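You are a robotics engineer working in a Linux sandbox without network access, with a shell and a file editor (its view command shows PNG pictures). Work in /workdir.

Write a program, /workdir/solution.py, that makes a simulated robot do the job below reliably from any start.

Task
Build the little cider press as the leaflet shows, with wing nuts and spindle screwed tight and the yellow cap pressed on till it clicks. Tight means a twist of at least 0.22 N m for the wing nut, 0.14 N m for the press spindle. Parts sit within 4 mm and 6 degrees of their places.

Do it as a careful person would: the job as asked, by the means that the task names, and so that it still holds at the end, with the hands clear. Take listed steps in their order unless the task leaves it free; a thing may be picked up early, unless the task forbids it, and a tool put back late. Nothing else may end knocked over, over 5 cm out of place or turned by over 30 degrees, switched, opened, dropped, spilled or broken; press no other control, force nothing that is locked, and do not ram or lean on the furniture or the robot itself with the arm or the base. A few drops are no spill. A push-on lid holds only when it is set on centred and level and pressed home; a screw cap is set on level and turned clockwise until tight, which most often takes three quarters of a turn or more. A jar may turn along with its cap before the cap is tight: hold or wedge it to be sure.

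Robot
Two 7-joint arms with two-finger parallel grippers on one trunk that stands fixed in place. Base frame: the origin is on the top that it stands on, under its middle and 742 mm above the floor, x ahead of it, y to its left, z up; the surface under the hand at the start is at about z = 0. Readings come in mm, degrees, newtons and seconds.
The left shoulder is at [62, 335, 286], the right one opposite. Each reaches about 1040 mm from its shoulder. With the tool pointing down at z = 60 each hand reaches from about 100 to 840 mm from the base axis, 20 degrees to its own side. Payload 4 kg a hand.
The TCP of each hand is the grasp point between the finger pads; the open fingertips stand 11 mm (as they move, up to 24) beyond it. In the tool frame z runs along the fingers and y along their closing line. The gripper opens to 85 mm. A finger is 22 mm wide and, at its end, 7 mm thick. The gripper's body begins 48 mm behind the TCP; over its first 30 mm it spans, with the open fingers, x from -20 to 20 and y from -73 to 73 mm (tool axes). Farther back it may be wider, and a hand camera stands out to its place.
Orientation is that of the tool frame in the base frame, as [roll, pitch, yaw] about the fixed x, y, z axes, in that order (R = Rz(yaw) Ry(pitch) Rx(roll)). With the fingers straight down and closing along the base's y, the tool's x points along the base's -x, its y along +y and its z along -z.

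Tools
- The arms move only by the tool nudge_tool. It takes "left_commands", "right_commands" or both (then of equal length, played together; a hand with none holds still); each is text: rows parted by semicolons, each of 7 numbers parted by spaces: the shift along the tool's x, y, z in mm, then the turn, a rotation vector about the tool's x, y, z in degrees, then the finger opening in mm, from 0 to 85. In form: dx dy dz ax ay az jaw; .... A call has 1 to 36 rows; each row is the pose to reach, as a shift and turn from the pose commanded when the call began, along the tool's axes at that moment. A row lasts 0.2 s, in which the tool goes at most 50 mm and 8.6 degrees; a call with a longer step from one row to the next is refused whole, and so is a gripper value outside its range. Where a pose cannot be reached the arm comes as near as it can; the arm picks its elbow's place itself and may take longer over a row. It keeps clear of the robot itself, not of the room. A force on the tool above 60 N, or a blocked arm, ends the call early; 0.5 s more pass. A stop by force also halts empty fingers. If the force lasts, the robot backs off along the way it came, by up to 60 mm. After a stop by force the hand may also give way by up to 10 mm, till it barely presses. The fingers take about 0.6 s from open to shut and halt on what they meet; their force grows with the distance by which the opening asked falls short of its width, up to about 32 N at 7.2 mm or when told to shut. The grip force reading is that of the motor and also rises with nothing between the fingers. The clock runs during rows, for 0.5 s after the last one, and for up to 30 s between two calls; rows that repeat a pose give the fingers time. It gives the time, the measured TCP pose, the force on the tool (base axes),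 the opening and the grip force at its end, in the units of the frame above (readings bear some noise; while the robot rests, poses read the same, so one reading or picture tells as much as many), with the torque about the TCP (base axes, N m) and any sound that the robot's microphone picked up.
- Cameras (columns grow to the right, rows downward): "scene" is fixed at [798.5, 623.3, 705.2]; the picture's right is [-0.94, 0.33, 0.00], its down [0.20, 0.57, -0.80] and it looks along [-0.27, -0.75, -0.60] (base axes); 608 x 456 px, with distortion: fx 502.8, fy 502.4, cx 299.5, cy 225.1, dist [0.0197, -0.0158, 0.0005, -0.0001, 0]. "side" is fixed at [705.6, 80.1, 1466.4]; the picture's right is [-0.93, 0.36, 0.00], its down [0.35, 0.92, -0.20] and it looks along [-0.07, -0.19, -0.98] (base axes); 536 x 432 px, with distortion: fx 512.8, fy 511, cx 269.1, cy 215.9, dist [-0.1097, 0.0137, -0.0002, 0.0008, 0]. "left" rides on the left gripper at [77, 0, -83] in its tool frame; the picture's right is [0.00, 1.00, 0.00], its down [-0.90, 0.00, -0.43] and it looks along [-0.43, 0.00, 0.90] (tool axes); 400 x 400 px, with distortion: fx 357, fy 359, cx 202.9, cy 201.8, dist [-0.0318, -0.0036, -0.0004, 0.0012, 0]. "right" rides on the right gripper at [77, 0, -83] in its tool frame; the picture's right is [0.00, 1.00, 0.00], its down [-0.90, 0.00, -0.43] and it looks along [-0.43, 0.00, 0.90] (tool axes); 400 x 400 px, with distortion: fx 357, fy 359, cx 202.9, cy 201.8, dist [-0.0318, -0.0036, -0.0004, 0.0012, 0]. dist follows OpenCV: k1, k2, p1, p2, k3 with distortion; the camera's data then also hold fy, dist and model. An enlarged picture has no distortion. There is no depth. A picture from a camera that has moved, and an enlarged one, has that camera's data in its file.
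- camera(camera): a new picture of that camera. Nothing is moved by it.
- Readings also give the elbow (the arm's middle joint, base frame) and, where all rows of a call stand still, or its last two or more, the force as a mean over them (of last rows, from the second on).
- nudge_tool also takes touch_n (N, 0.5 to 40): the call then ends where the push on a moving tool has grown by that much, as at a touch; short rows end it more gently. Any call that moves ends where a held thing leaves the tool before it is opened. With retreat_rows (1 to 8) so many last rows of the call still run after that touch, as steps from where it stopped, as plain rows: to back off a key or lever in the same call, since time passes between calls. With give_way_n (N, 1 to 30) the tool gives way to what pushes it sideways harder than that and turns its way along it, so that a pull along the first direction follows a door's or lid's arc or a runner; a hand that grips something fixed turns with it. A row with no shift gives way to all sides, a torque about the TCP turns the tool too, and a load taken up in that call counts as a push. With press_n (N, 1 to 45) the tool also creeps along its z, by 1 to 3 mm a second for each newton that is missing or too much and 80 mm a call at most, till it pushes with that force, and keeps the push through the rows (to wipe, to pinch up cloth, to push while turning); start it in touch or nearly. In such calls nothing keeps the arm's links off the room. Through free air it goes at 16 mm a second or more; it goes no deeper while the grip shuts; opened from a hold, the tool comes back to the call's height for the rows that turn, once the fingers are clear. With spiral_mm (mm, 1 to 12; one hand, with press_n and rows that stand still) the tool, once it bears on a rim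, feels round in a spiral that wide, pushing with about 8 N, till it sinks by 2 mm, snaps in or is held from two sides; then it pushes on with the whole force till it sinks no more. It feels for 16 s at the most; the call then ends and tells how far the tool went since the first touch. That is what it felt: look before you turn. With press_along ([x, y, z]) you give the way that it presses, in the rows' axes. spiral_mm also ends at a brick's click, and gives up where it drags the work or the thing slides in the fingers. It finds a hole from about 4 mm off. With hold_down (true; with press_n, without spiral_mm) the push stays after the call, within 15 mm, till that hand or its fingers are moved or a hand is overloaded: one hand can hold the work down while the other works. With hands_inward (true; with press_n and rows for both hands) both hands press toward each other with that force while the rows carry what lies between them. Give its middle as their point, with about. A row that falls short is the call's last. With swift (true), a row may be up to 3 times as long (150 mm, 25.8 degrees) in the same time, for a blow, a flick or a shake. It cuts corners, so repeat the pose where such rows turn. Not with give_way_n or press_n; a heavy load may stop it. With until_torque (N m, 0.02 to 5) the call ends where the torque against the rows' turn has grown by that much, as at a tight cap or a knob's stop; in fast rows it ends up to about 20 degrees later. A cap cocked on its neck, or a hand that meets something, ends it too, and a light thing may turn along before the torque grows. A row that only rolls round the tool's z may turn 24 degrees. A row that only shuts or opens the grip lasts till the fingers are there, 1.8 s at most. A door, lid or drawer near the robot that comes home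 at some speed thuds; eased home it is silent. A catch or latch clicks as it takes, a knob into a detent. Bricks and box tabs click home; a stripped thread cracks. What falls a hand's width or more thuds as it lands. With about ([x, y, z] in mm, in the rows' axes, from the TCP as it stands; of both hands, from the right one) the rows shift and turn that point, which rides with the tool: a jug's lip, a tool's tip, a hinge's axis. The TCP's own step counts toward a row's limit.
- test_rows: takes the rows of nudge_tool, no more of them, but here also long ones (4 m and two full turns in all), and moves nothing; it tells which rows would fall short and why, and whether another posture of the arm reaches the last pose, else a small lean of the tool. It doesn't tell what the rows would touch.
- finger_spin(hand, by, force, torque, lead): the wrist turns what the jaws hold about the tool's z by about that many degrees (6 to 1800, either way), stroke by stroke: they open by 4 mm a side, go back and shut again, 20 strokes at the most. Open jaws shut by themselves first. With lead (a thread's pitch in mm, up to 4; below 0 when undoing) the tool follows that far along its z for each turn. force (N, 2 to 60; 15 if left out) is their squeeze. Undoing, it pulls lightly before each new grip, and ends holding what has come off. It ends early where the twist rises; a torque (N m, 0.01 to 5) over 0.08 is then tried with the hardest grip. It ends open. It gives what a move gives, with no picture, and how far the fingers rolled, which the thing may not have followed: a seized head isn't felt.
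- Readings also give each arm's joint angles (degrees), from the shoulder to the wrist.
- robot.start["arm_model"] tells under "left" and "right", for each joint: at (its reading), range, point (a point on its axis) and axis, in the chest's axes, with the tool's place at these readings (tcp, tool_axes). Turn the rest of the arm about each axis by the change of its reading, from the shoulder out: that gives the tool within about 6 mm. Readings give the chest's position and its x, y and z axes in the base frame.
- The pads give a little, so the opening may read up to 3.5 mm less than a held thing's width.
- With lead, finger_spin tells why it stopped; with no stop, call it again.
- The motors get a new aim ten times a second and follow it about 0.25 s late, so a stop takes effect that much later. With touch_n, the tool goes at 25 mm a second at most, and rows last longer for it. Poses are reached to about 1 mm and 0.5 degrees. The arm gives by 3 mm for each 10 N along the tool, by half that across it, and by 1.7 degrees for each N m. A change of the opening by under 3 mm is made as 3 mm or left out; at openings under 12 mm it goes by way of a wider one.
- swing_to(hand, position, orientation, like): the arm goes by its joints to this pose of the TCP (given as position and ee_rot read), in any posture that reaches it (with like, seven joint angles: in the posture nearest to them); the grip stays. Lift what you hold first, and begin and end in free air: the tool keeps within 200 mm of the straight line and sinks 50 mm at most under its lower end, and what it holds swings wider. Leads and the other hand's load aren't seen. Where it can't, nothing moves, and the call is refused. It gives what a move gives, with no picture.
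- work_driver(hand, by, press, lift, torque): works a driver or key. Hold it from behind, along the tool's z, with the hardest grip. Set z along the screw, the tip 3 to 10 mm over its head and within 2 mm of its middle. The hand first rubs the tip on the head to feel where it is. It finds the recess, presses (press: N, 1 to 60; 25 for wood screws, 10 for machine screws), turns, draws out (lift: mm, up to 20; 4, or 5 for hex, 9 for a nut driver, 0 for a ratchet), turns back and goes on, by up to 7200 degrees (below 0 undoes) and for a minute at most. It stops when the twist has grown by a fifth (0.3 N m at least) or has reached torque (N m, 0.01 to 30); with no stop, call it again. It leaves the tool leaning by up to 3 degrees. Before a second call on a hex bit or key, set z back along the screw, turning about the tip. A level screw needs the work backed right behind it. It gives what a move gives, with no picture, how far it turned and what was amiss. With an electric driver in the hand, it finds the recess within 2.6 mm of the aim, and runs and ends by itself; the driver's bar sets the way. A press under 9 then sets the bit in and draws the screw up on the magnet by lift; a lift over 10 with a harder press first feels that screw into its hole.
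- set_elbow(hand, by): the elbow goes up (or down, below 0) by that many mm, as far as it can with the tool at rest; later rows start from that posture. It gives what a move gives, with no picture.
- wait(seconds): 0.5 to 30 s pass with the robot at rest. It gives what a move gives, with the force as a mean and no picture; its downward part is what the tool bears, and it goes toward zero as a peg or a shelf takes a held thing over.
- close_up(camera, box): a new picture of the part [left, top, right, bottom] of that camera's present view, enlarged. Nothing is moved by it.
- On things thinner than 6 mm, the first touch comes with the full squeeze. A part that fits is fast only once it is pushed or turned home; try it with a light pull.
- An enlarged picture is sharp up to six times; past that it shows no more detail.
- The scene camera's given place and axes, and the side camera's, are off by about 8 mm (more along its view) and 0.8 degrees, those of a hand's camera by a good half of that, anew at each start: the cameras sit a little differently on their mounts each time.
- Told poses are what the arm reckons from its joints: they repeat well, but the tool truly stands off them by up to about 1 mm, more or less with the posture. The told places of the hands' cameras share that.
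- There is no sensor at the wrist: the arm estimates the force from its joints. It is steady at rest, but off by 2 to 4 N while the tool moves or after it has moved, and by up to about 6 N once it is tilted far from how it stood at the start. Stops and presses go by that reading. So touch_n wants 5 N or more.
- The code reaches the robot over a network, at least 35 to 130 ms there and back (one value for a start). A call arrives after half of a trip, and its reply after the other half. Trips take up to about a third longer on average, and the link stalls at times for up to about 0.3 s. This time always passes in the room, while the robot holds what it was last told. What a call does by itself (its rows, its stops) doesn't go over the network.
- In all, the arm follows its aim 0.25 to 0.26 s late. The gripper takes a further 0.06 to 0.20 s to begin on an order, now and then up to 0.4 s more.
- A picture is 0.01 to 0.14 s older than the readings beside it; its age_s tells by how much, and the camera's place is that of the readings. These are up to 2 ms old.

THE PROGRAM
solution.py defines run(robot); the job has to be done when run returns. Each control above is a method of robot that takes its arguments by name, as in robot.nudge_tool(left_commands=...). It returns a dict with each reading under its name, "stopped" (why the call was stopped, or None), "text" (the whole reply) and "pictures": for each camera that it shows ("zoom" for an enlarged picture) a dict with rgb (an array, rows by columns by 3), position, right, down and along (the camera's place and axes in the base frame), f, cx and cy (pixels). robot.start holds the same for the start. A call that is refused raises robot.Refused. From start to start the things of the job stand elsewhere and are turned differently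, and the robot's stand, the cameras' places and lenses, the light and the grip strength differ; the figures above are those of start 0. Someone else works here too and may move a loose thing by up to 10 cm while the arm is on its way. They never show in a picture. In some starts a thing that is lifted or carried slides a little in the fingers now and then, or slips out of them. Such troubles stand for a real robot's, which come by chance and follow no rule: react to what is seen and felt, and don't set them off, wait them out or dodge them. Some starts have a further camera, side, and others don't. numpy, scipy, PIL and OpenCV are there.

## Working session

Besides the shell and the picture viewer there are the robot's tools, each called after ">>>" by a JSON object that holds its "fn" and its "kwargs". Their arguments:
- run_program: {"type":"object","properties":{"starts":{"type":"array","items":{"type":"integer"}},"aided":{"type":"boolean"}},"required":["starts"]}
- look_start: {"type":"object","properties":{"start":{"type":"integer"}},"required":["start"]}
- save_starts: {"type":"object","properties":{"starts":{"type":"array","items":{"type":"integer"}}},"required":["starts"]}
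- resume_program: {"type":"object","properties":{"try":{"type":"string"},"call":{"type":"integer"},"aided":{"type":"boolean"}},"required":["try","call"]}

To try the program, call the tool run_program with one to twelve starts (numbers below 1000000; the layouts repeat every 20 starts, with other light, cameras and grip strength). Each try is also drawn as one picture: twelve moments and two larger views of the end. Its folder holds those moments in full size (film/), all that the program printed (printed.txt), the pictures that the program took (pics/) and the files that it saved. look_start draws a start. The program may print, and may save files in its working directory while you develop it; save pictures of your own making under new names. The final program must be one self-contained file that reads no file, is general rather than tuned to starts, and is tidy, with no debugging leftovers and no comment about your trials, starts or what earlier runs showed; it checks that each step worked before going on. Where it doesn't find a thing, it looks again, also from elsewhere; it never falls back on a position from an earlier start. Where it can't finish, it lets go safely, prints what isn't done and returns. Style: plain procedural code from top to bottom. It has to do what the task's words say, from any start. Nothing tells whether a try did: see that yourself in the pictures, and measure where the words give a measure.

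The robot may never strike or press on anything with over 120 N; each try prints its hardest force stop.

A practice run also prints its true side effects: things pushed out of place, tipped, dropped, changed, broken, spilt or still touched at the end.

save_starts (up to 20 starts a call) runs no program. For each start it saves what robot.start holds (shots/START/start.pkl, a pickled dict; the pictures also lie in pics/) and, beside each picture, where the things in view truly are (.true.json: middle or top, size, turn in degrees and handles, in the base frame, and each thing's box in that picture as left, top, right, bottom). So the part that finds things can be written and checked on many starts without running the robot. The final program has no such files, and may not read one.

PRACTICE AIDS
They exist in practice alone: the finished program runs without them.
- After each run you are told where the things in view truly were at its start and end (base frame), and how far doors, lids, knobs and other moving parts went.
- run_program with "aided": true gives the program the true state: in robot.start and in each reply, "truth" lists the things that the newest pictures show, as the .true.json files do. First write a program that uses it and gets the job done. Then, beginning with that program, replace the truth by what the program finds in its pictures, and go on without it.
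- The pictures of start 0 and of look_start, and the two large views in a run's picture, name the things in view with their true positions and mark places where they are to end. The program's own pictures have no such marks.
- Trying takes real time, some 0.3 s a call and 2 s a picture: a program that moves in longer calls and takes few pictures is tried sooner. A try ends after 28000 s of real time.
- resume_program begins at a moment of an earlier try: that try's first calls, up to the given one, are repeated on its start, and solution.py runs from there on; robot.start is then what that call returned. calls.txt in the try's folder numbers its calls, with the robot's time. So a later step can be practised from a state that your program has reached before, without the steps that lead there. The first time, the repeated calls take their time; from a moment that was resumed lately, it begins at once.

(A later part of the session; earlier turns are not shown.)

```bash
cd /workdir; cat src/70_steps.py; cat dev/hook.py; cat dev/build.py; cat dev/drop.py
```

```text
# ---------------------------------------------------------------- making a part fast
# Each of these takes the hand that let the part go and the part's home, and gives its place in the press's frame.

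def see_home(hand, name, home):
    """Looks whether a part that only has to be put in its place is home."""
    press, radius = state[hand]["press"], SHAPES[name]["radius"] + 10
    goal = press @ home
    middle = middle_of(name, goal) + [0, 0, SHAPES[name]["height"] / 5]
    for count in (0, 3) if name in ("stave", "handle") else (2, 3):
        views = look_around(hand, middle, radius, count, 10) if count else [look(hand, middle, radius)]
        place = locate(views, hand, name, goal, -2, PARTS[name]["mouth"] / 2 + 5) if views else None
        if place is not None and np.abs(six_of(inv(raised(goal, 1 if name == "plate" else -0.7)) @ place)).max() < 3.7:
            return inv(press) @ pose(*place[:2, 3], goal[2, 3], yaw_of(place))
    raise Trouble(f"the {name} is not home")


def roll(hand, angle, jaw, **options):
    """Turns the tool about its own axis, clockwise from above."""
    start, count = state[hand]["aim"], int(abs(angle) / 23) + 1
    return send(hand, [start @ pose(yaw=angle * (k + 1) / count) for k in range(count)], jaw, **options)


def tighten(hand, idle, limits):
    """Turns on in small steps. Tells whether the twist rose to a limit: a count of last readings and their mean."""
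    readings = []
    while len(readings) < 24 and wrist_turn(hand, state[hand]["aim"]) > -165:
        start = state[hand]["aim"]
        send(hand, [start @ pose(yaw=2)] + [start @ pose(yaw=4)] * 3)
        readings.append(state[hand]["torque"][2] - idle)
        if any(len(readings) >= count and np.mean(readings[-count:]) >= mean for count, mean in limits):
            return True
    return False


def screw_down(hand, name, home):
    """Screws a nut or the spindle, which sits at the start of its thread, down in half turns till it is tight."""
    lead, opening, alarm, limits = THREADS[name]
    hand = use(nearest_hand(state[hand]["press"] @ home))
    arm, thing, pinch = state[hand], SHAPES[name], PINCHES[name][0]
    goal, idle, tight = arm["press"] @ home, [0.0], False
    hold = goal[2, 3] + pinch["hold"] + fingertips(pinch["width"])
    for _ in range(6):
        travel(hand, downward(*goal[:2, 3], goal[2, 3] + thing["height"] + 60, azimuth(hand, goal) + 60), opening)
        view = look(hand, middle_of(name, goal) + [0, 0, 5 + thing["height"] / 5], thing["radius"] + 10)
        place = locate([view], hand, name, goal, -1, 12)
        if place is None or gap(place, goal) > 2.5 or tilt_of(place) > 6:
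            raise Trouble(f"the {name} is not on its thread")
        height = place[2, 3] - goal[2, 3]
        if tight and height < 2:
            return inv(arm["press"]) @ pose(*place[:2, 3], goal[2, 3], yaw_of(place))
        tools = [downward(*place[:2, 3], hold + max(0, height), yaw_of(place) + yaw) for yaw in range(0, 360, thing["period"])]
        tool, tight = min(tools, key=lambda tool: abs(wrist_turn(hand, tool) - 30)), False
        glide(hand, raised(tool, 25))
        for _ in range(int(2 * height / lead) + 4) if feel(hand, tool) else ():
            set_jaw(hand, 0)
            if not holds(hand, pinch):
                break
            angle = wrist_turn(hand, arm["aim"]) + 90
            if roll(hand, angle, 0, until_torque=alarm)["stopped"] or height - angle / 360 * lead < -0.6:
                tight = tighten(hand, np.median(idle), limits)
                break
            idle.append(arm["torque"][2])
            height -= angle / 360 * lead
            set_jaw(hand, opening)
            roll(hand, -180, opening)
            glide(hand, downward(*place[:2, 3], hold + max(0, height), heading(arm["aim"])))
        let_go(hand, opening, 30)
    raise Trouble(f"the {name} does not come tight")


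def press_on(hand, name, home):
    """Pushes the cap down with the shut fingertips, step by step, till it clicks."""
    hand = use(nearest_hand(state[hand]["press"] @ home))
    arm, thing = state[hand], SHAPES[name]
    goal = arm["press"] @ home
    target = downward(*goal[:2, 3], goal[2, 3] + thing["height"] + fingertips(0), azimuth(hand, goal))
    travel(hand, raised(target, 45), 48)
    place = locate([look(hand, middle_of(name, goal), thing["radius"] + 10)], hand, name, goal, -1, 8)
    if place is None or gap(place, goal) > 2.5:
        raise Trouble(f"the {name} is not on the spindle")
    glide(hand, raised(target, 25), 0)
    glide(hand, raised(target, 10))
    idle, state["sounds"] = arm["force"][2], ""
    feel(hand, raised(target, -10), 6)
    for _ in range(30):
        if clicked() or arm["force"][2] - idle > 50:
            break
        if send(hand, [raised(arm["aim"], -1), *[raised(arm["aim"], -2)] * 3])["stopped"]:
            break
    lift(hand, arm["pose"][2, 3] - arm["aim"][2, 3] + 40)
    if not clicked():
        raise Trouble(f"the {name} did not click")
    return home


def clicked():
    return "snap" in state["sounds"] or "click" in state["sounds"]


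# ---------------------------------------------------------------- the job

def homes(name, centre, yaw=0.0, cost=0.0):
    """The goals at which a part is home on the upright through a pose, at all the yaws that serve."""
    period = 30 if name == "nut" else SHAPES[name]["period"] or 30
    return [(cost, pose(*centre[:2, 3], PARTS[name]["home"], yaw + turn)) for turn in range(0, 360, period)]


def mount(name, goals, make_fast=see_home):
    """Fetches a part, sets it in at one of the goals and makes it fast. Gives its place in the press's frame."""
    failed = []
    for _ in range(14):
        try:
            for hand in HANDS:
                set_down(hand, goals)
            guess = whereabouts(name)
            if guess is None:
                break
            hand = fetch(name, guess, goals, failed)
            arm = state[hand]
            goal = best_goal(hand, name, arm["pinch"], arm["grip"], goals)[1]
            if goal is None:
                raise Trouble(f"the {name} needs another grip")
            insert(hand, goal)
            state["trail"] = middle_of(name, goal)
            place = make_fast(hand, name, inv(arm["press"]) @ goal)
            state.update(trail=None, built=state["built"] + [(name, place)])
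            return place
        except Trouble as trouble:
            print(f"Trying again: {trouble}.")
    raise Trouble(f"the {name} could not be mounted")


def build(done):
    centre = np.eye(4)
    find_press()
    survey()
    sockets = [pose(yaw=yaw) @ pose(STAVE_RADIUS, yaw=90) for yaw in (180, 216, 252, 144, 288, 108, 324, 0, 72, 36)]
    while sockets:
        stave = mount("stave", [goal for rank, socket in enumerate(sockets) for goal in homes("stave", socket, yaw_of(socket), 4 * rank)])
        sockets = [socket for socket in sockets if gap(socket, stave) > 10]
    done.append("staves")
    mount("hoop", homes("hoop", centre))
    done.append("hoop")
    plate = mount("plate", homes("plate", centre))
    done.append("plate")
    mount("block", homes("block", plate))
    done.append("block")
    beam = mount("beam", homes("beam", centre))
    done.append("beam")
    for post in (pose(-POST_RADIUS), pose(POST_RADIUS)):
        mount("nut", homes("nut", post), screw_down)
    done.append("wing nuts")
    spindle = mount("spindle", homes("spindle", beam, 2), screw_down)
    done.append("spindle")
    mount("handle", homes("handle", spindle, wrapped(yaw_of(spindle), 90)))
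    done.append("handle")
    mount("cap", homes("cap", spindle), press_on)
    done.append("cap")


def run(robot):
    begin(robot)
    done = []
    try:
        build(done)
    except (Trouble, robot.Refused) as trouble:
        print(f"Stopped: {trouble}.")
    for step, hand in itertools.product((set_down, park), HANDS):
        try:
            step(hand)
        except (Trouble, robot.Refused) as trouble:
            print(f"The {hand} hand could not clear up: {trouble}.")
    left = [step for step in ("staves", "hoop", "plate", "block", "beam", "wing nuts", "spindle", "handle", "cap") if step not in done]
    print("Not done: " + ", ".join(left) + "." if left else "The press is built.")

# ---- dev hook
import pickle as _pk, time as _tm, sys as _sys, traceback as _tb
np.set_printoptions(suppress=True,precision=2,linewidth=250,legacy='1.25')
_V=[];_T0=_tm.time();_N=[0,0.0];_LOG=open('log.txt','w',buffering=1)
_print=print;_GUARD=[7500,1400]
def log(*a): _print('%4d %6.1f'%tuple(_N),*a,file=_LOG)
def print(*a): log('##',*a);_print('%4d'%_N[0],*a)
def P6(m): return None if m is None else np.r_[m[:3,3],Rotation.from_matrix(m[:3,:3]).as_euler('xyz',degrees=True)[::-1]].round(1)
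def _who(k=2):
    f=_sys._getframe(k);out=[]
    while f and len(out)<2:
        if f.f_code.co_name not in('g','<genexpr>','<listcomp>','follow','glide','look_around','send','look'): out.append(f.f_code.co_name)
        f=f.f_back
    return '<'.join(out)
_look=look
def look(hand,*a,**k):
    v=_look(hand,*a,**k);v['n']=len(_V);v['hand']=hand;v['width']=state[hand]['width'];_V.append(v['n']);v['by']=_who();v['call']=_N[0]
    with open('views.pkl','ab') as f: _pk.dump({k:v[k] for k in('pose','tool','f','centre','rgb','n','hand','width','by','call')},f)
    return v
_fit=fit;_F=[]
def fit(views,thing,place,*a,**k):
    r=_fit(views,thing,place,*a,**k)
    name=[n for n,s in SHAPES.items() if s is thing]
    d=dict(name=name[0] if name else '?',views=[v.get('n') for v in views],cams=[v['pose'] for v in views],start=place,place=r[0],q=r[1]);_F.append(d)
    with open('fits.pkl','ab') as f: _pk.dump(d,f)
    return r
_send=send
def send(hand,poses,jaw=None,**o):
    who=_who();a=state[hand];r=None
    try:
        r=_send(hand,poses,jaw,**o);return r
    finally:
        e=six_of(inv(poses[-1])@a['pose']);stop=(r['stopped'] if r else 'EXC') or ''
        extra={k:v for k,v in (r or {}).items() if not k.startswith(('left','right','chest','text','time','stopped','pictures','stops so')) or 'short' in k}
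        if stop or np.abs(e).max()>2.5 or extra or who.startswith(('tighten','press_on')) or (who.startswith('roll') and jaw==0) or (a['load'] and abs(a['width']-a['pinch']['width'])>2.5 and a['jaw']==0):
            log('  send',who,hand,len(poses),P6(a['pose']),'e',e.round(1),'F',a['force'].round(1),'T',a['torque'],'w',a['width'],stop.replace('the force on the tool changed by as much as was asked','touch').split(';')[0][:90],extra or '', a['joints'] if np.abs(e).max()>2.5 and not stop else '')
def _wrap(name,fmt):
    f=globals()[name]
    def g(*a,**k):
        n=len(_F);t=_tm.process_time();pre=state[a[0]].get('grip') if a and isinstance(a[0],str) and a[0] in HANDS else None
        try: r=f(*a,**k)
        except Trouble:
            if name=='measure_hold': log(name,'FAILED',_q(_F[n:]))
            raise
        t=_tm.process_time()-t;log(name,fmt(a,r,_F[n:],pre),'cpu %.0f'%t if t>3 else '');return r
    globals()[name]=g
_q=lambda F:'v%s q'%(F[-1]['views'] if F else '')+' '.join('%.2f'%f['q'] for f in F[:9])
_D=lambda a,b:None if b is None else six_of(inv(a)@b).round(1)
_wrap('inspect',lambda a,r,F,p:f"{a[0]} {a[1]} {P6(r)} d {_D(a[2],r)} {_q(F)}")
_wrap('measure_hold',lambda a,r,F,p:f"{a[0]} {state[a[0]]['load']} w {state[a[0]]['width']} d {_D(p,state[a[0]]['grip'])} free {_D(p,inv(max(F[1:],key=lambda f:f['q'])['place'])@r['tool'])} {_q(F)}")
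_wrap('locate',lambda a,r,F,p:f"{a[1]} {a[2]} {_D(a[3],r)} {_q(F)}")
_J=[];_judged=judged
def judged(*a): r=_judged(*a);_J.append(r);return r
def _M(n,P): return np.r_[middle_of(n,inv(state['left']['press'])@P),tilt_of(P)].round().astype(int).tolist()
_wrap('spot',lambda a,r,F,p:f"{a[1]} v{[v['n'] for v in a[0]]} "+' '.join('%.2f%s'%([q for Q,q in _J if Q is P][0],_M(a[1],P)) for P in r[:PARTS[a[1]]['count']+2]))
_wrap('pin_down',lambda a,r,F,p:f"{a[1]} {None if r is None else (_M(a[1],r),P6(r))} v{F[-1]['views']} best %.2f raw %.2f"%(max(q for _,q in _J[-len(F):]),max(f['q'] for f in F)))
_wrap('search',lambda a,r,F,p:f"{a[0]} {moved(inv(state['left']['press']),a[1]).round()} {r} missing {missing(a[0])}")
_wrap('find_leaflet',lambda a,r,F,p:f"{_q(F)} {[(n,P6(P)) for n,P in state['shunned'][1:]]}")
_wrap('drag',lambda a,r,F,p:f"{a[0]} {r} trail {state['trail']}")
_wrap('resting_place',lambda a,r,F,p:f"{_M(state[a[0]]['load'],r)}")
_wrap('plan',lambda a,r,F,p:f"{a[0]} {len(a[2])} goals "+('None' if r is None else f"{r[0]} w{r[2]['width']}/{r[2]['opening']} grip {P6(r[3])} tool {P6(r[1]@r[3])} joints {state[r[0]]['joints']}"))
_wrap('calibrate',lambda a,r,F,p:f"{a[0]} {r} {P6(state[a[0]]['press'])} {six_of(inv(state[a[0]]['told mount'])@state[a[0]]['mount'])}")
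_wrap('tighten',lambda a,r,F,p:f"{a[:2]} {r}")
_let_go=let_go
def let_go(hand,*a):
    if state[hand]['load']: log('let_go',state[hand]['load'],'in press frame',P6(inv(state[hand]['press'])@held_pose(hand)))
    return _let_go(hand,*a)
def dump_state(name='state.pkl'):
    _pk.dump({k:v for k,v in state.items() if k!='robot'},open(name,'wb'))
def load_state(robot,path):
    state.update(_pk.load(open(path,'rb')));state['robot']=robot;state.setdefault('searches',0)
    note(robot.wait(seconds=.5))
    for h in HANDS: state[h]['aim']=state[h]['pose']
class _R:
    def __init__(s,r): s.r=r;s.start=r.start;s.Refused=r.Refused
    def __getattr__(s,n):
        def f(*a,**k):
            if _tm.time()-_T0>_GUARD[0] or _N[0]>_GUARD[1]: raise RuntimeError('dev guard')
            x=getattr(s.r,n)(*a,**k);_N[0]+=1;_N[1]=x.get('time_s',_N[1])
            if n=='swing_to': log('swing',x[k['hand']+'_joint angles'])
            return x
        return f
_whereabouts=whereabouts
def whereabouts(name):
    log('=====',name,'real %.0f'%(_tm.time()-_T0))
    if name!='stave' or len(state['built'])==1 or state['trail'] is not None: dump_state('state_%d.pkl'%_N[0])
    return _whereabouts(name)
_run=run
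def run(robot):
    try: _run(_R(robot))
    except Exception: log(_tb.format_exc());_print(_tb.format_exc()[-600:])
    log('end real %.0f'%(_tm.time()-_T0));dump_state()
import sys,glob
parts=[open(f).read().strip('\n') for f in sorted(glob.glob('src/*.py'))]
out='\n\n\n'.join(parts)+'\n'
for f in sys.argv[1:]: out+='\n'+open('dev/'+f+'.py').read()
open('solution.py','w').write(out);compile(out,'s','exec');print(len(out.splitlines()),'lines')

# ---- dev: forced drops
_rng=np.random.default_rng(int(abs(_tm.time()*1000))%100000)
DROPS={}
_insert=insert
def insert(hand,goal):
    arm=state[hand];name=arm['load']
    if DROPS.get(name) and DROPS[name].pop(0):
        rec=[];g=globals();f=g['follow']
        class Stop(Exception): pass
        def grab(h,poses,jaw=None): rec.extend(poses);raise Stop
        g['follow']=grab
        try: travel(hand,raised(goal@arm['grip'],PARTS[name]['mouth']+12))
        except Stop: pass
        g['follow']=f
        k=max(1,int(len(rec)*_rng.uniform(.1,.85)));arm['load']=None
        rows=rec[:k+2][-30:] if k+2<=30 else None
        if rows is None: follow(hand,rec[:k-20]);rows=rec[k-20:k+2]
        text='; '.join(' '.join('%.3f'%v for v in [*six_of(inv(arm['aim'])@p),0 if i<len(rows)-3 else 85]) for i,p in enumerate(rows))
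        r=note(state['robot'].nudge_tool(**{hand+'_commands':text}));arm.update(aim=arm['pose'],jaw=85)
        state['trail']=middle_of(name,held_pose(hand));log('FORCED DROP',name,state['trail'].round(),r.get('heard'))
        raise Trouble('forced drop')
    return _insert(hand,goal)
```

```bash
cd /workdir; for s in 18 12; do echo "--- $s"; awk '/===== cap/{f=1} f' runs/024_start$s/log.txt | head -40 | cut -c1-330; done
```

```text
--- 18
 773 1373.4 ===== cap real 2335
 773 1373.4 plan cap 12 goals left w22/48 grip [ -0.    0.   26.1  30.    0.  180. ] tool [515.  245.2  38.1 -62.7   0.  180. ] joints [7.3, 15.7, 40.8, 86.2, -10.2, 81.9, 11.4] 
 777 1384.7 inspect left cap [514.6 245.2  12.  -92.7  -0.    0. ] d [ 0.  -0.4  0.   0.  -0.   0. ] v[125] q0.95 0.95 0.27 
 781 1388.6 inspect left cap [514.3 245.4  12.  -92.7  -0.    0. ] d [-0.2 -0.3  0.  -0.  -0.   0. ] v[126] q0.84 0.84 0.18 
 787 1399.5 measure_hold left cap w 21.6 d [-0.9 -0.   1.7 -0.1 -1.8 -0. ] free [-0.9 -0.   1.7 -0.1 -1.8 -0. ] v[127] q0.60 0.76 0.71 0.72 0.43 0.60 
 790 1403.2   send feel<insert left 5 [ 454.5 -146.1  247.3   29.8    1.6 -179.8] e [ 0.5 -0.1 -1.5  0.3  0.2  0. ] F [  0.9  -0.1 -14. ] T [-0.04 -0.19  0.05] w 21.6 stopped in row 5 (left hand): touch {'heard': 'snap'} 
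 790 1403.2 let_go cap in press frame [  0.4   0.9 223.2  89.9  -0.    0.4]
 792 1406.6   send let_go<let_go left 3 [ 455.6 -145.4  310.8   29.8    1.9 -179.9] e [-0.1 -0.  -6.4  0.2 -0.1  0. ] F [ 0.7 -0.1 -0.6] T [0.   0.25 0.02] w 31.2   [58.5, 48.7, 33.8, 34.1, -27.0, 102.1, -70.0]
 797 1418.3 locate right cap [-0.   0.3  1.7  0.  -0.2  0. ] v[128] q0.87 0.86 0.85 
 798 1419.8   send press_on<mount right 1 [ 456.2 -145.8  286.8   25.6    0.1 -179.9] e [ 0.1 -0.2 -0.5  0.1 -0.1  0. ] F [-0.4  0.   1.2] T [ 0.02 -0.09  0.16] w 0.0   
 799 1420.6   send press_on<mount right 1 [ 456.2 -145.4  271.2   25.7    0.2 -179.8] e [ 0.3 -0.6  0.1  0.2 -0.2 -0.1] F [-0.7 -0.7  1.4] T [ 0.04 -0.06  0.14] w 0.0   
 800 1422.2   send feel<press_on right 5 [ 457.  -145.4  262.8   25.7   -0.2  179.8] e [  1.   -0.2 -11.5  -0.2   0.2  -0.1] F [-1.2 -1.   2. ] T [ 0.06 -0.24  0.05] w 0.0 stopped in row 5 (right hand): touch  
 801 1423.6   send press_on<mount right 4 [ 456.9 -145.4  262.8   25.7   -0.2  179.8] e [ 0.9 -0.2 -2.  -0.2  0.2 -0.1] F [-2.  -1.4  5.4] T [ 0.02 -0.24  0.06] w 0.0   
 802 1425.0   send press_on<mount right 4 [ 456.8 -145.5  262.8   25.7   -0.4  179.8] e [ 0.7 -0.1 -4.  -0.2  0.4 -0.1] F [-1.6 -0.5  8.6] T [ 0.08 -0.21  0.04] w 0.0   [11.1, 21.0, -19.4, 90.4, 7.5, 69.5, -6.2]
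 803 1426.4   send press_on<mount right 4 [ 456.9 -145.4  262.7   25.7   -0.4  179.7] e [ 0.9 -0.2 -5.9 -0.3  0.4 -0.1] F [-3.4 -2.3 12.7] T [ 0.03 -0.15  0.06] w 0.0   [11.2, 21.0, -19.4, 90.3, 7.6, 69.6, -6.3]
 804 1427.8   send press_on<mount right 4 [ 456.9 -145.4  262.7   25.7   -0.4  179.7] e [ 0.9 -0.2 -7.9 -0.3  0.4 -0.1] F [-4.  -2.5 16.2] T [-0.01 -0.14  0.04] w 0.0   [11.2, 21.0, -19.4, 90.4, 7.6, 69.5, -6.3]
 805 1429.2   send press_on<mount right 4 [ 456.9 -145.4  262.6   25.7   -0.6  179.7] e [ 0.9 -0.2 -9.8 -0.3  0.6 -0.1] F [-3.9 -1.7 19.6] T [ 0.04 -0.1   0.05] w 0.0   [11.1, 20.9, -19.4, 90.6, 7.6, 69.3, -6.3]
 806 1430.6   send press_on<mount right 4 [ 457.  -145.4  262.6   25.7   -0.6  179.7] e [  0.9  -0.1 -11.8  -0.3   0.6  -0.1] F [-4.7 -2.2 23.3] T [ 0.02 -0.1   0.06] w 0.0   [11.1, 20.8, -19.4, 90.6, 7.6, 69.2, -6.3]
 807 1432.0   send press_on<mount right 4 [ 457.  -145.4  262.6   25.7   -0.7  179.7] e [  0.9  -0.1 -13.8  -0.3   0.7  -0.1] F [-5.5 -2.6 27. ] T [-0.01 -0.08  0.05] w 0.0   [11.1, 20.8, -19.4, 90.7, 7.6, 69.1, -6.3]
 808 1433.5   send press_on<mount right 4 [ 457.  -145.4  262.5   25.7   -0.8  179.6] e [  0.9  -0.1 -15.7  -0.4   0.8  -0.1] F [-6.3 -3.1 30.7] T [-0.02 -0.04  0.06] w 0.0   [11.1, 20.8, -19.4, 90.7, 7.7, 69.0, -6.3]
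 809 1434.9   send press_on<mount right 4 [ 457.  -145.3  262.5   25.7   -0.8  179.6] e [  1.   -0.2 -17.7  -0.4   0.8  -0.1] F [-7.1 -3.6 34.3] T [-0.04 -0.05  0.06] w 0.0   [11.2, 20.7, -19.4, 90.8, 7.7, 68.9, -6.3]
 810 1436.3   send press_on<mount right 4 [ 457.  -145.3  262.5   25.7   -0.9  179.6] e [  1.   -0.2 -19.7  -0.4   0.9  -0.1] F [-8. -4. 38.] T [-0.05  0.    0.07] w 0.0   [11.2, 20.7, -19.4, 90.9, 7.7, 68.9, -6.3]
 811 1437.7   send press_on<mount right 4 [ 457.  -145.3  262.5   25.7   -0.9  179.6] e [  1.   -0.2 -21.7  -0.4   0.9  -0.1] F [-8.9 -4.6 41.7] T [-0.03  0.03  0.05] w 0.0   [11.2, 20.7, -19.4, 90.9, 7.7, 68.8, -6.4]
 812 1439.1   send press_on<mount right 4 [ 457.  -145.3  262.4   25.7   -1.   179.5] e [  1.   -0.2 -23.6  -0.5   1.   -0.1] F [-9.8 -5.1 45.4] T [-0.07  0.03  0.06] w 0.0   [11.2, 20.7, -19.4, 91.0, 7.7, 68.7, -6.4]
 813 1440.5   send press_on<mount right 4 [ 457.  -145.3  262.4   25.7   -1.   179.5] e [  1.   -0.2 -25.6  -0.5   1.   -0.1] F [-10.7  -5.6  48.9] T [-0.07  0.08  0.06] w 0.0   [11.2, 20.6, -19.3, 91.0, 7.8, 68.6, -6.4]
 814 1442.0   send press_on<mount right 4 [ 457.1 -145.2  262.4   25.7   -1.1  179.5] e [  1.1  -0.3 -27.6  -0.5   1.1  -0.1] F [-11.6  -6.2  52.4] T [-0.11  0.1   0.04] w 0.0   [11.2, 20.6, -19.3, 91.1, 7.8, 68.6, -6.4]
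 815 1443.2 ## Trying again: the cap did not click.
 815 1443.2 ===== cap real 2465
 827 1463.9 spot cap v[129, 130, 131, 132]  
 827 1463.9 spot cap v[129, 130, 131, 132] 0.22[-148, 136, 39, 87] cpu 4
 836 1485.8 pin_down cap None v[133, 134, 135] best -0.00 raw 0.02 
 836 1485.8 spot cap v[129, 130, 131, 132] 0.45[-135, 2, 214, 103] 0.34[106, 3, 210, 91] cpu 9
 845 1510.8 pin_down cap None v[136, 137, 138] best -0.00 raw 0.10 
 854 1527.5 pin_down cap None v[139, 140, 141] best 0.00 raw 0.20 
 854 1527.5 search cap [  1.   0. 229.] False missing 1 cpu 20
 866 1545.6 spot cap v[142, 143, 144, 145]  
 866 1545.6 spot cap v[142, 143, 144, 145]  cpu 4
 866 1545.6 spot cap v[142, 143, 144, 145] 0.36[109, 3, 212, 88] 0.33[114, 32, 211, 90] cpu 9
 875 1576.5 pin_down cap None v[146, 147, 148] best 0.00 raw 0.11 
 875 1576.5 search cap [  0. -20.   0.] False missing 1 cpu 18
--- 12
 736 1249.2 ===== cap real 2218
 736 1249.2 plan cap 12 goals left w22/48 grip [ -0.    0.   26.1  30.    0.  180. ] tool [515.2 246.1  38.1 -61.3   0.  180. ] joints [-66.7, 27.1, -69.0, 83.7, 25.3, 86.1, -23.9] 
 740 1259.2 inspect left cap [514.7 246.   12.  -91.3  -0.    0. ] d [ 0.1 -0.6  0.   0.  -0.  -0. ] v[116] q0.92 0.92 0.25 
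 744 1263.0 inspect left cap [514.6 246.2  12.  -91.3  -0.    0. ] d [-0.2 -0.1  0.   0.  -0.   0. ] v[117] q0.84 0.84 0.17 
 750 1274.4 measure_hold left cap w 21.6 d [-1.7  0.   2.5 -0.  -1.7 -0. ] free [-1.7  0.   2.5 -0.  -1.7 -0. ] v[118] q0.55 0.77 0.70 0.70 0.76 0.52 
 753 1277.8   send feel<insert left 5 [ 456.7 -143.2  256.3 -119.9    1.8 -179.8] e [ -0.6   0.  -10.3   0.1  -0.   -0.1] F [1. 1. 1.] T [-0.05  0.27 -0.06] w 21.6 stopped in row 5 (left hand): touch  
 756 1279.6 measure_hold left cap w 21.6 d [-0.   0.   0.1 -0.  -0.   0. ] free [-0.1 -0.   0.2 -0.1 -0.1  0. ] v[119] q0.82 0.82 0.82 0.76 0.56 0.41 
 758 1282.2   send feel<insert left 5 [ 456.6 -142.7  256.  -119.9    1.8 -179.7] e [ -1.    0.3 -10.1   0.1  -0.   -0.1] F [ 1.2 -0.1  0.9] T [0.14 0.22 0.2 ] w 21.6 stopped in row 5 (left hand): touch  
 761 1284.2 measure_hold left cap w 21.6 d [ 0.   0.   0.1 -0.  -0.1  0. ] free [ 0.7 -0.  -0.7 -0.1 -0.7  0. ] v[120] q0.75 0.76 0.77 0.57 0.57 0.65 
 763 1287.0   send feel<insert left 5 [ 456.9 -143.7  256.  -120.1    1.8  179.9] e [ -0.2   0.5 -10.1  -0.1  -0.    0. ] F [0.8 1.8 1.6] T [-0.17  0.26 -0.04] w 21.6 stopped in row 5 (left hand): touch  
 766 1288.8 measure_hold left cap w 21.6 d [ 0.  -0.   0.1 -0.  -0.1  0. ] free [ 0.7 -0.  -0.7 -0.1 -0.8  0. ] v[121] q0.73 0.73 0.74 0.71 0.55 0.50 
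 768 1291.4   send feel<insert left 5 [ 455.9 -142.8  255.8 -120.1    1.8  179.9] e [ -0.5   0.2 -10.   -0.1  -0.    0. ] F [0.3 1.9 0. ] T [-0.27  0.04 -0.05] w 21.6 stopped in row 5 (left hand): touch  
 771 1293.2 measure_hold left cap w 21.6 d [ 0.1 -0.   0.1 -0.  -0.2  0. ] free [ 0.1 -0.   0.2 -0.1 -0.8  0. ] v[122] q0.74 0.78 0.67 0.72 0.67 0.71 
 773 1295.9   send feel<insert left 5 [ 455.6 -145.2  247.1 -120.1    1.8  179.6] e [ 0.9  0.1 -0.9 -0.3 -0.   0. ] F [ -0.6  -0.4 -14.5] T [-0.15  0.23 -0.11] w 21.6 stopped in row 5 (left hand): touch {'heard': 'snap'} 
 773 1295.9 let_go cap in press frame [  2.3  -0.9 223.6 -60.   -0.5  -0. ]
 775 1299.3   send let_go<let_go left 3 [ 454.5 -146.5  312.7 -120.2    1.6 -179.9] e [ 0.5  0.4 -7.9  0.2  0.2  0.1] F [ 0.6  0.8 -1. ] T [-0.25  0.15 -0.08] w 31.6   [37.9, 56.6, -66.7, 31.1, 55.0, 108.4, 52.9]
 780 1310.6 locate right cap [-0.1 -0.7  1.7  0.1  0.2 -0. ] v[123] q0.89 0.88 0.86 
 781 1312.0   send press_on<mount right 1 [ 454.4 -146.   285.6   25.9    0.4  180. ] e [-0.7 -0.4  0.7 -0.  -0.4 -0.2] F [ 0.2 -1.1 -0.2] T [0.23 0.02 0.23] w 0.0   
 782 1312.8   send press_on<mount right 1 [ 454.1 -146.1  270.5   25.4    0.1 -179.8] e [-1.  -0.4  0.8  0.2 -0.1  0.3] F [-1.6 -0.2 -1. ] T [-0.03 -0.19  0.35] w 0.0   
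 783 1314.1   send feel<press_on right 5 [ 454.6 -146.1  262.7   25.4    0.  -179.7] e [ -0.6  -0.2 -11.4   0.3   0.    0.3] F [-0.5  0.1  2.2] T [0.17 0.   0.32] w 0.0 stopped in row 4 (right hand): touch  
 784 1315.4   send press_on<mount right 4 [ 454.5 -146.   262.7   25.4    0.  -179.8] e [-0.4 -0.3 -2.   0.2  0.   0.3] F [-1.1 -0.3  5.5] T [0.18 0.06 0.3 ] w 0.0   
 785 1316.8   send press_on<mount right 4 [ 454.4 -145.9  262.6   25.4   -0.1 -179.8] e [-0.5 -0.4 -3.9  0.2  0.1  0.3] F [-2.  -0.6  9.2] T [0.14 0.08 0.32] w 0.0   [14.8, 20.3, -13.9, 90.6, 4.8, 69.5, -4.1]
 786 1318.1   send press_on<mount right 4 [ 454.5 -145.8  262.6   25.4   -0.2 -179.8] e [-0.4 -0.5 -5.9  0.2  0.2  0.3] F [-2.5 -1.1 12.8] T [0.16 0.05 0.32] w 0.0   [14.8, 20.3, -13.9, 90.7, 4.9, 69.4, -4.1]
 787 1319.5   send press_on<mount right 4 [ 454.6 -145.7  262.6   25.4   -0.2 -179.8] e [-0.2 -0.5 -7.9  0.2  0.2  0.3] F [-3.3 -1.6 16.5] T [0.15 0.11 0.32] w 0.0   [14.8, 20.3, -13.9, 90.7, 4.9, 69.4, -4.1]
 788 1320.8   send press_on<mount right 4 [ 454.7 -145.6  262.5   25.4   -0.3 -179.8] e [-0.1 -0.5 -9.8  0.2  0.3  0.3] F [-4.2 -2.2 20.2] T [0.11 0.12 0.31] w 0.0   [14.8, 20.3, -13.9, 90.8, 4.9, 69.3, -4.1]
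 789 1322.2   send press_on<mount right 4 [ 454.8 -145.3  262.4   25.9   -0.4  179.9] e [  0.1  -0.8 -11.7  -0.1   0.4  -0.2] F [-4.2 -2.2 23.9] T [0.03 0.22 0.31] w 0.0   [15.0, 20.2, -13.9, 90.8, 5.2, 69.2, -4.0]
 790 1323.5   send press_on<mount right 4 [ 454.8 -145.3  262.4   25.9   -0.6  179.9] e [  0.1  -0.8 -13.7  -0.1   0.6  -0.2] F [-3.6 -1.5 27.3] T [0.02 0.27 0.31] w 0.0   [14.9, 20.1, -13.9, 91.1, 5.2, 68.9, -3.9]
 791 1324.9   send press_on<mount right 4 [ 454.8 -145.3  262.3   25.9   -0.6  179.9] e [  0.1  -0.8 -15.6  -0.1   0.6  -0.2] F [-4.5 -2.  31. ] T [0.05 0.28 0.31] w 0.0   [14.9, 20.1, -13.9, 91.1, 5.2, 68.8, -3.9]
 792 1326.2   send press_on<mount right 4 [ 454.8 -145.3  262.3   25.9   -0.7  179.9] e [  0.1  -0.8 -17.6  -0.1   0.7  -0.2] F [-5.4 -2.5 34.7] T [0.03 0.28 0.31] w 0.0   [14.9, 20.0, -13.9, 91.2, 5.2, 68.8, -3.9]
 793 1327.5   send press_on<mount right 4 [ 454.8 -145.3  262.3   25.9   -0.7  179.8] e [  0.1  -0.8 -19.6  -0.2   0.7  -0.2] F [-6.4 -3.1 38.4] T [0.03 0.35 0.31] w 0.0   [14.9, 20.0, -13.9, 91.3, 5.2, 68.7, -4.0]
 794 1328.9   send press_on<mount right 4 [ 454.8 -145.3  262.2   25.9   -0.8  179.8] e [  0.1  -0.8 -21.5  -0.2   0.8  -0.2] F [-7.4 -3.6 42. ] T [0.   0.32 0.31] w 0.0   [14.9, 20.0, -13.9, 91.3, 5.3, 68.6, -4.0]
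 795 1330.2   send press_on<mount right 4 [ 454.8 -145.2  262.2   25.9   -0.9  179.8] e [  0.2  -0.9 -23.5  -0.2   0.9  -0.2] F [-8.4 -4.2 45.8] T [0.   0.34 0.31] w 0.0   [15.0, 19.9, -13.9, 91.4, 5.3, 68.5, -4.0]
 796 1331.6   send press_on<mount right 4 [ 454.8 -145.2  262.2   25.9   -0.9  179.8] e [  0.2  -0.9 -25.5  -0.2   0.9  -0.2] F [-9.3 -4.7 49.2] T [-0.02  0.4   0.31] w 0.0   [15.0, 19.9, -13.9, 91.4, 5.3, 68.4, -4.0]
 797 1332.8 ## Trying again: the cap did not click.
 797 1332.8 ===== cap real 2373
 809 1352.5 spot cap v[124, 125, 126, 127]  
 809 1352.5 spot cap v[124, 125, 126, 127]  cpu 4
 809 1352.5 spot cap v[124, 125, 126, 127] 0.37[-111, 26, 200, 90] 0.32[-113, 11, 214, 84] cpu 9
 818 1382.9 pin_down cap None v[128, 129, 130] best -0.00 raw 0.14 
 827 1397.7 pin_down cap None v[131, 132, 133] best 0.19 raw 0.19 
```

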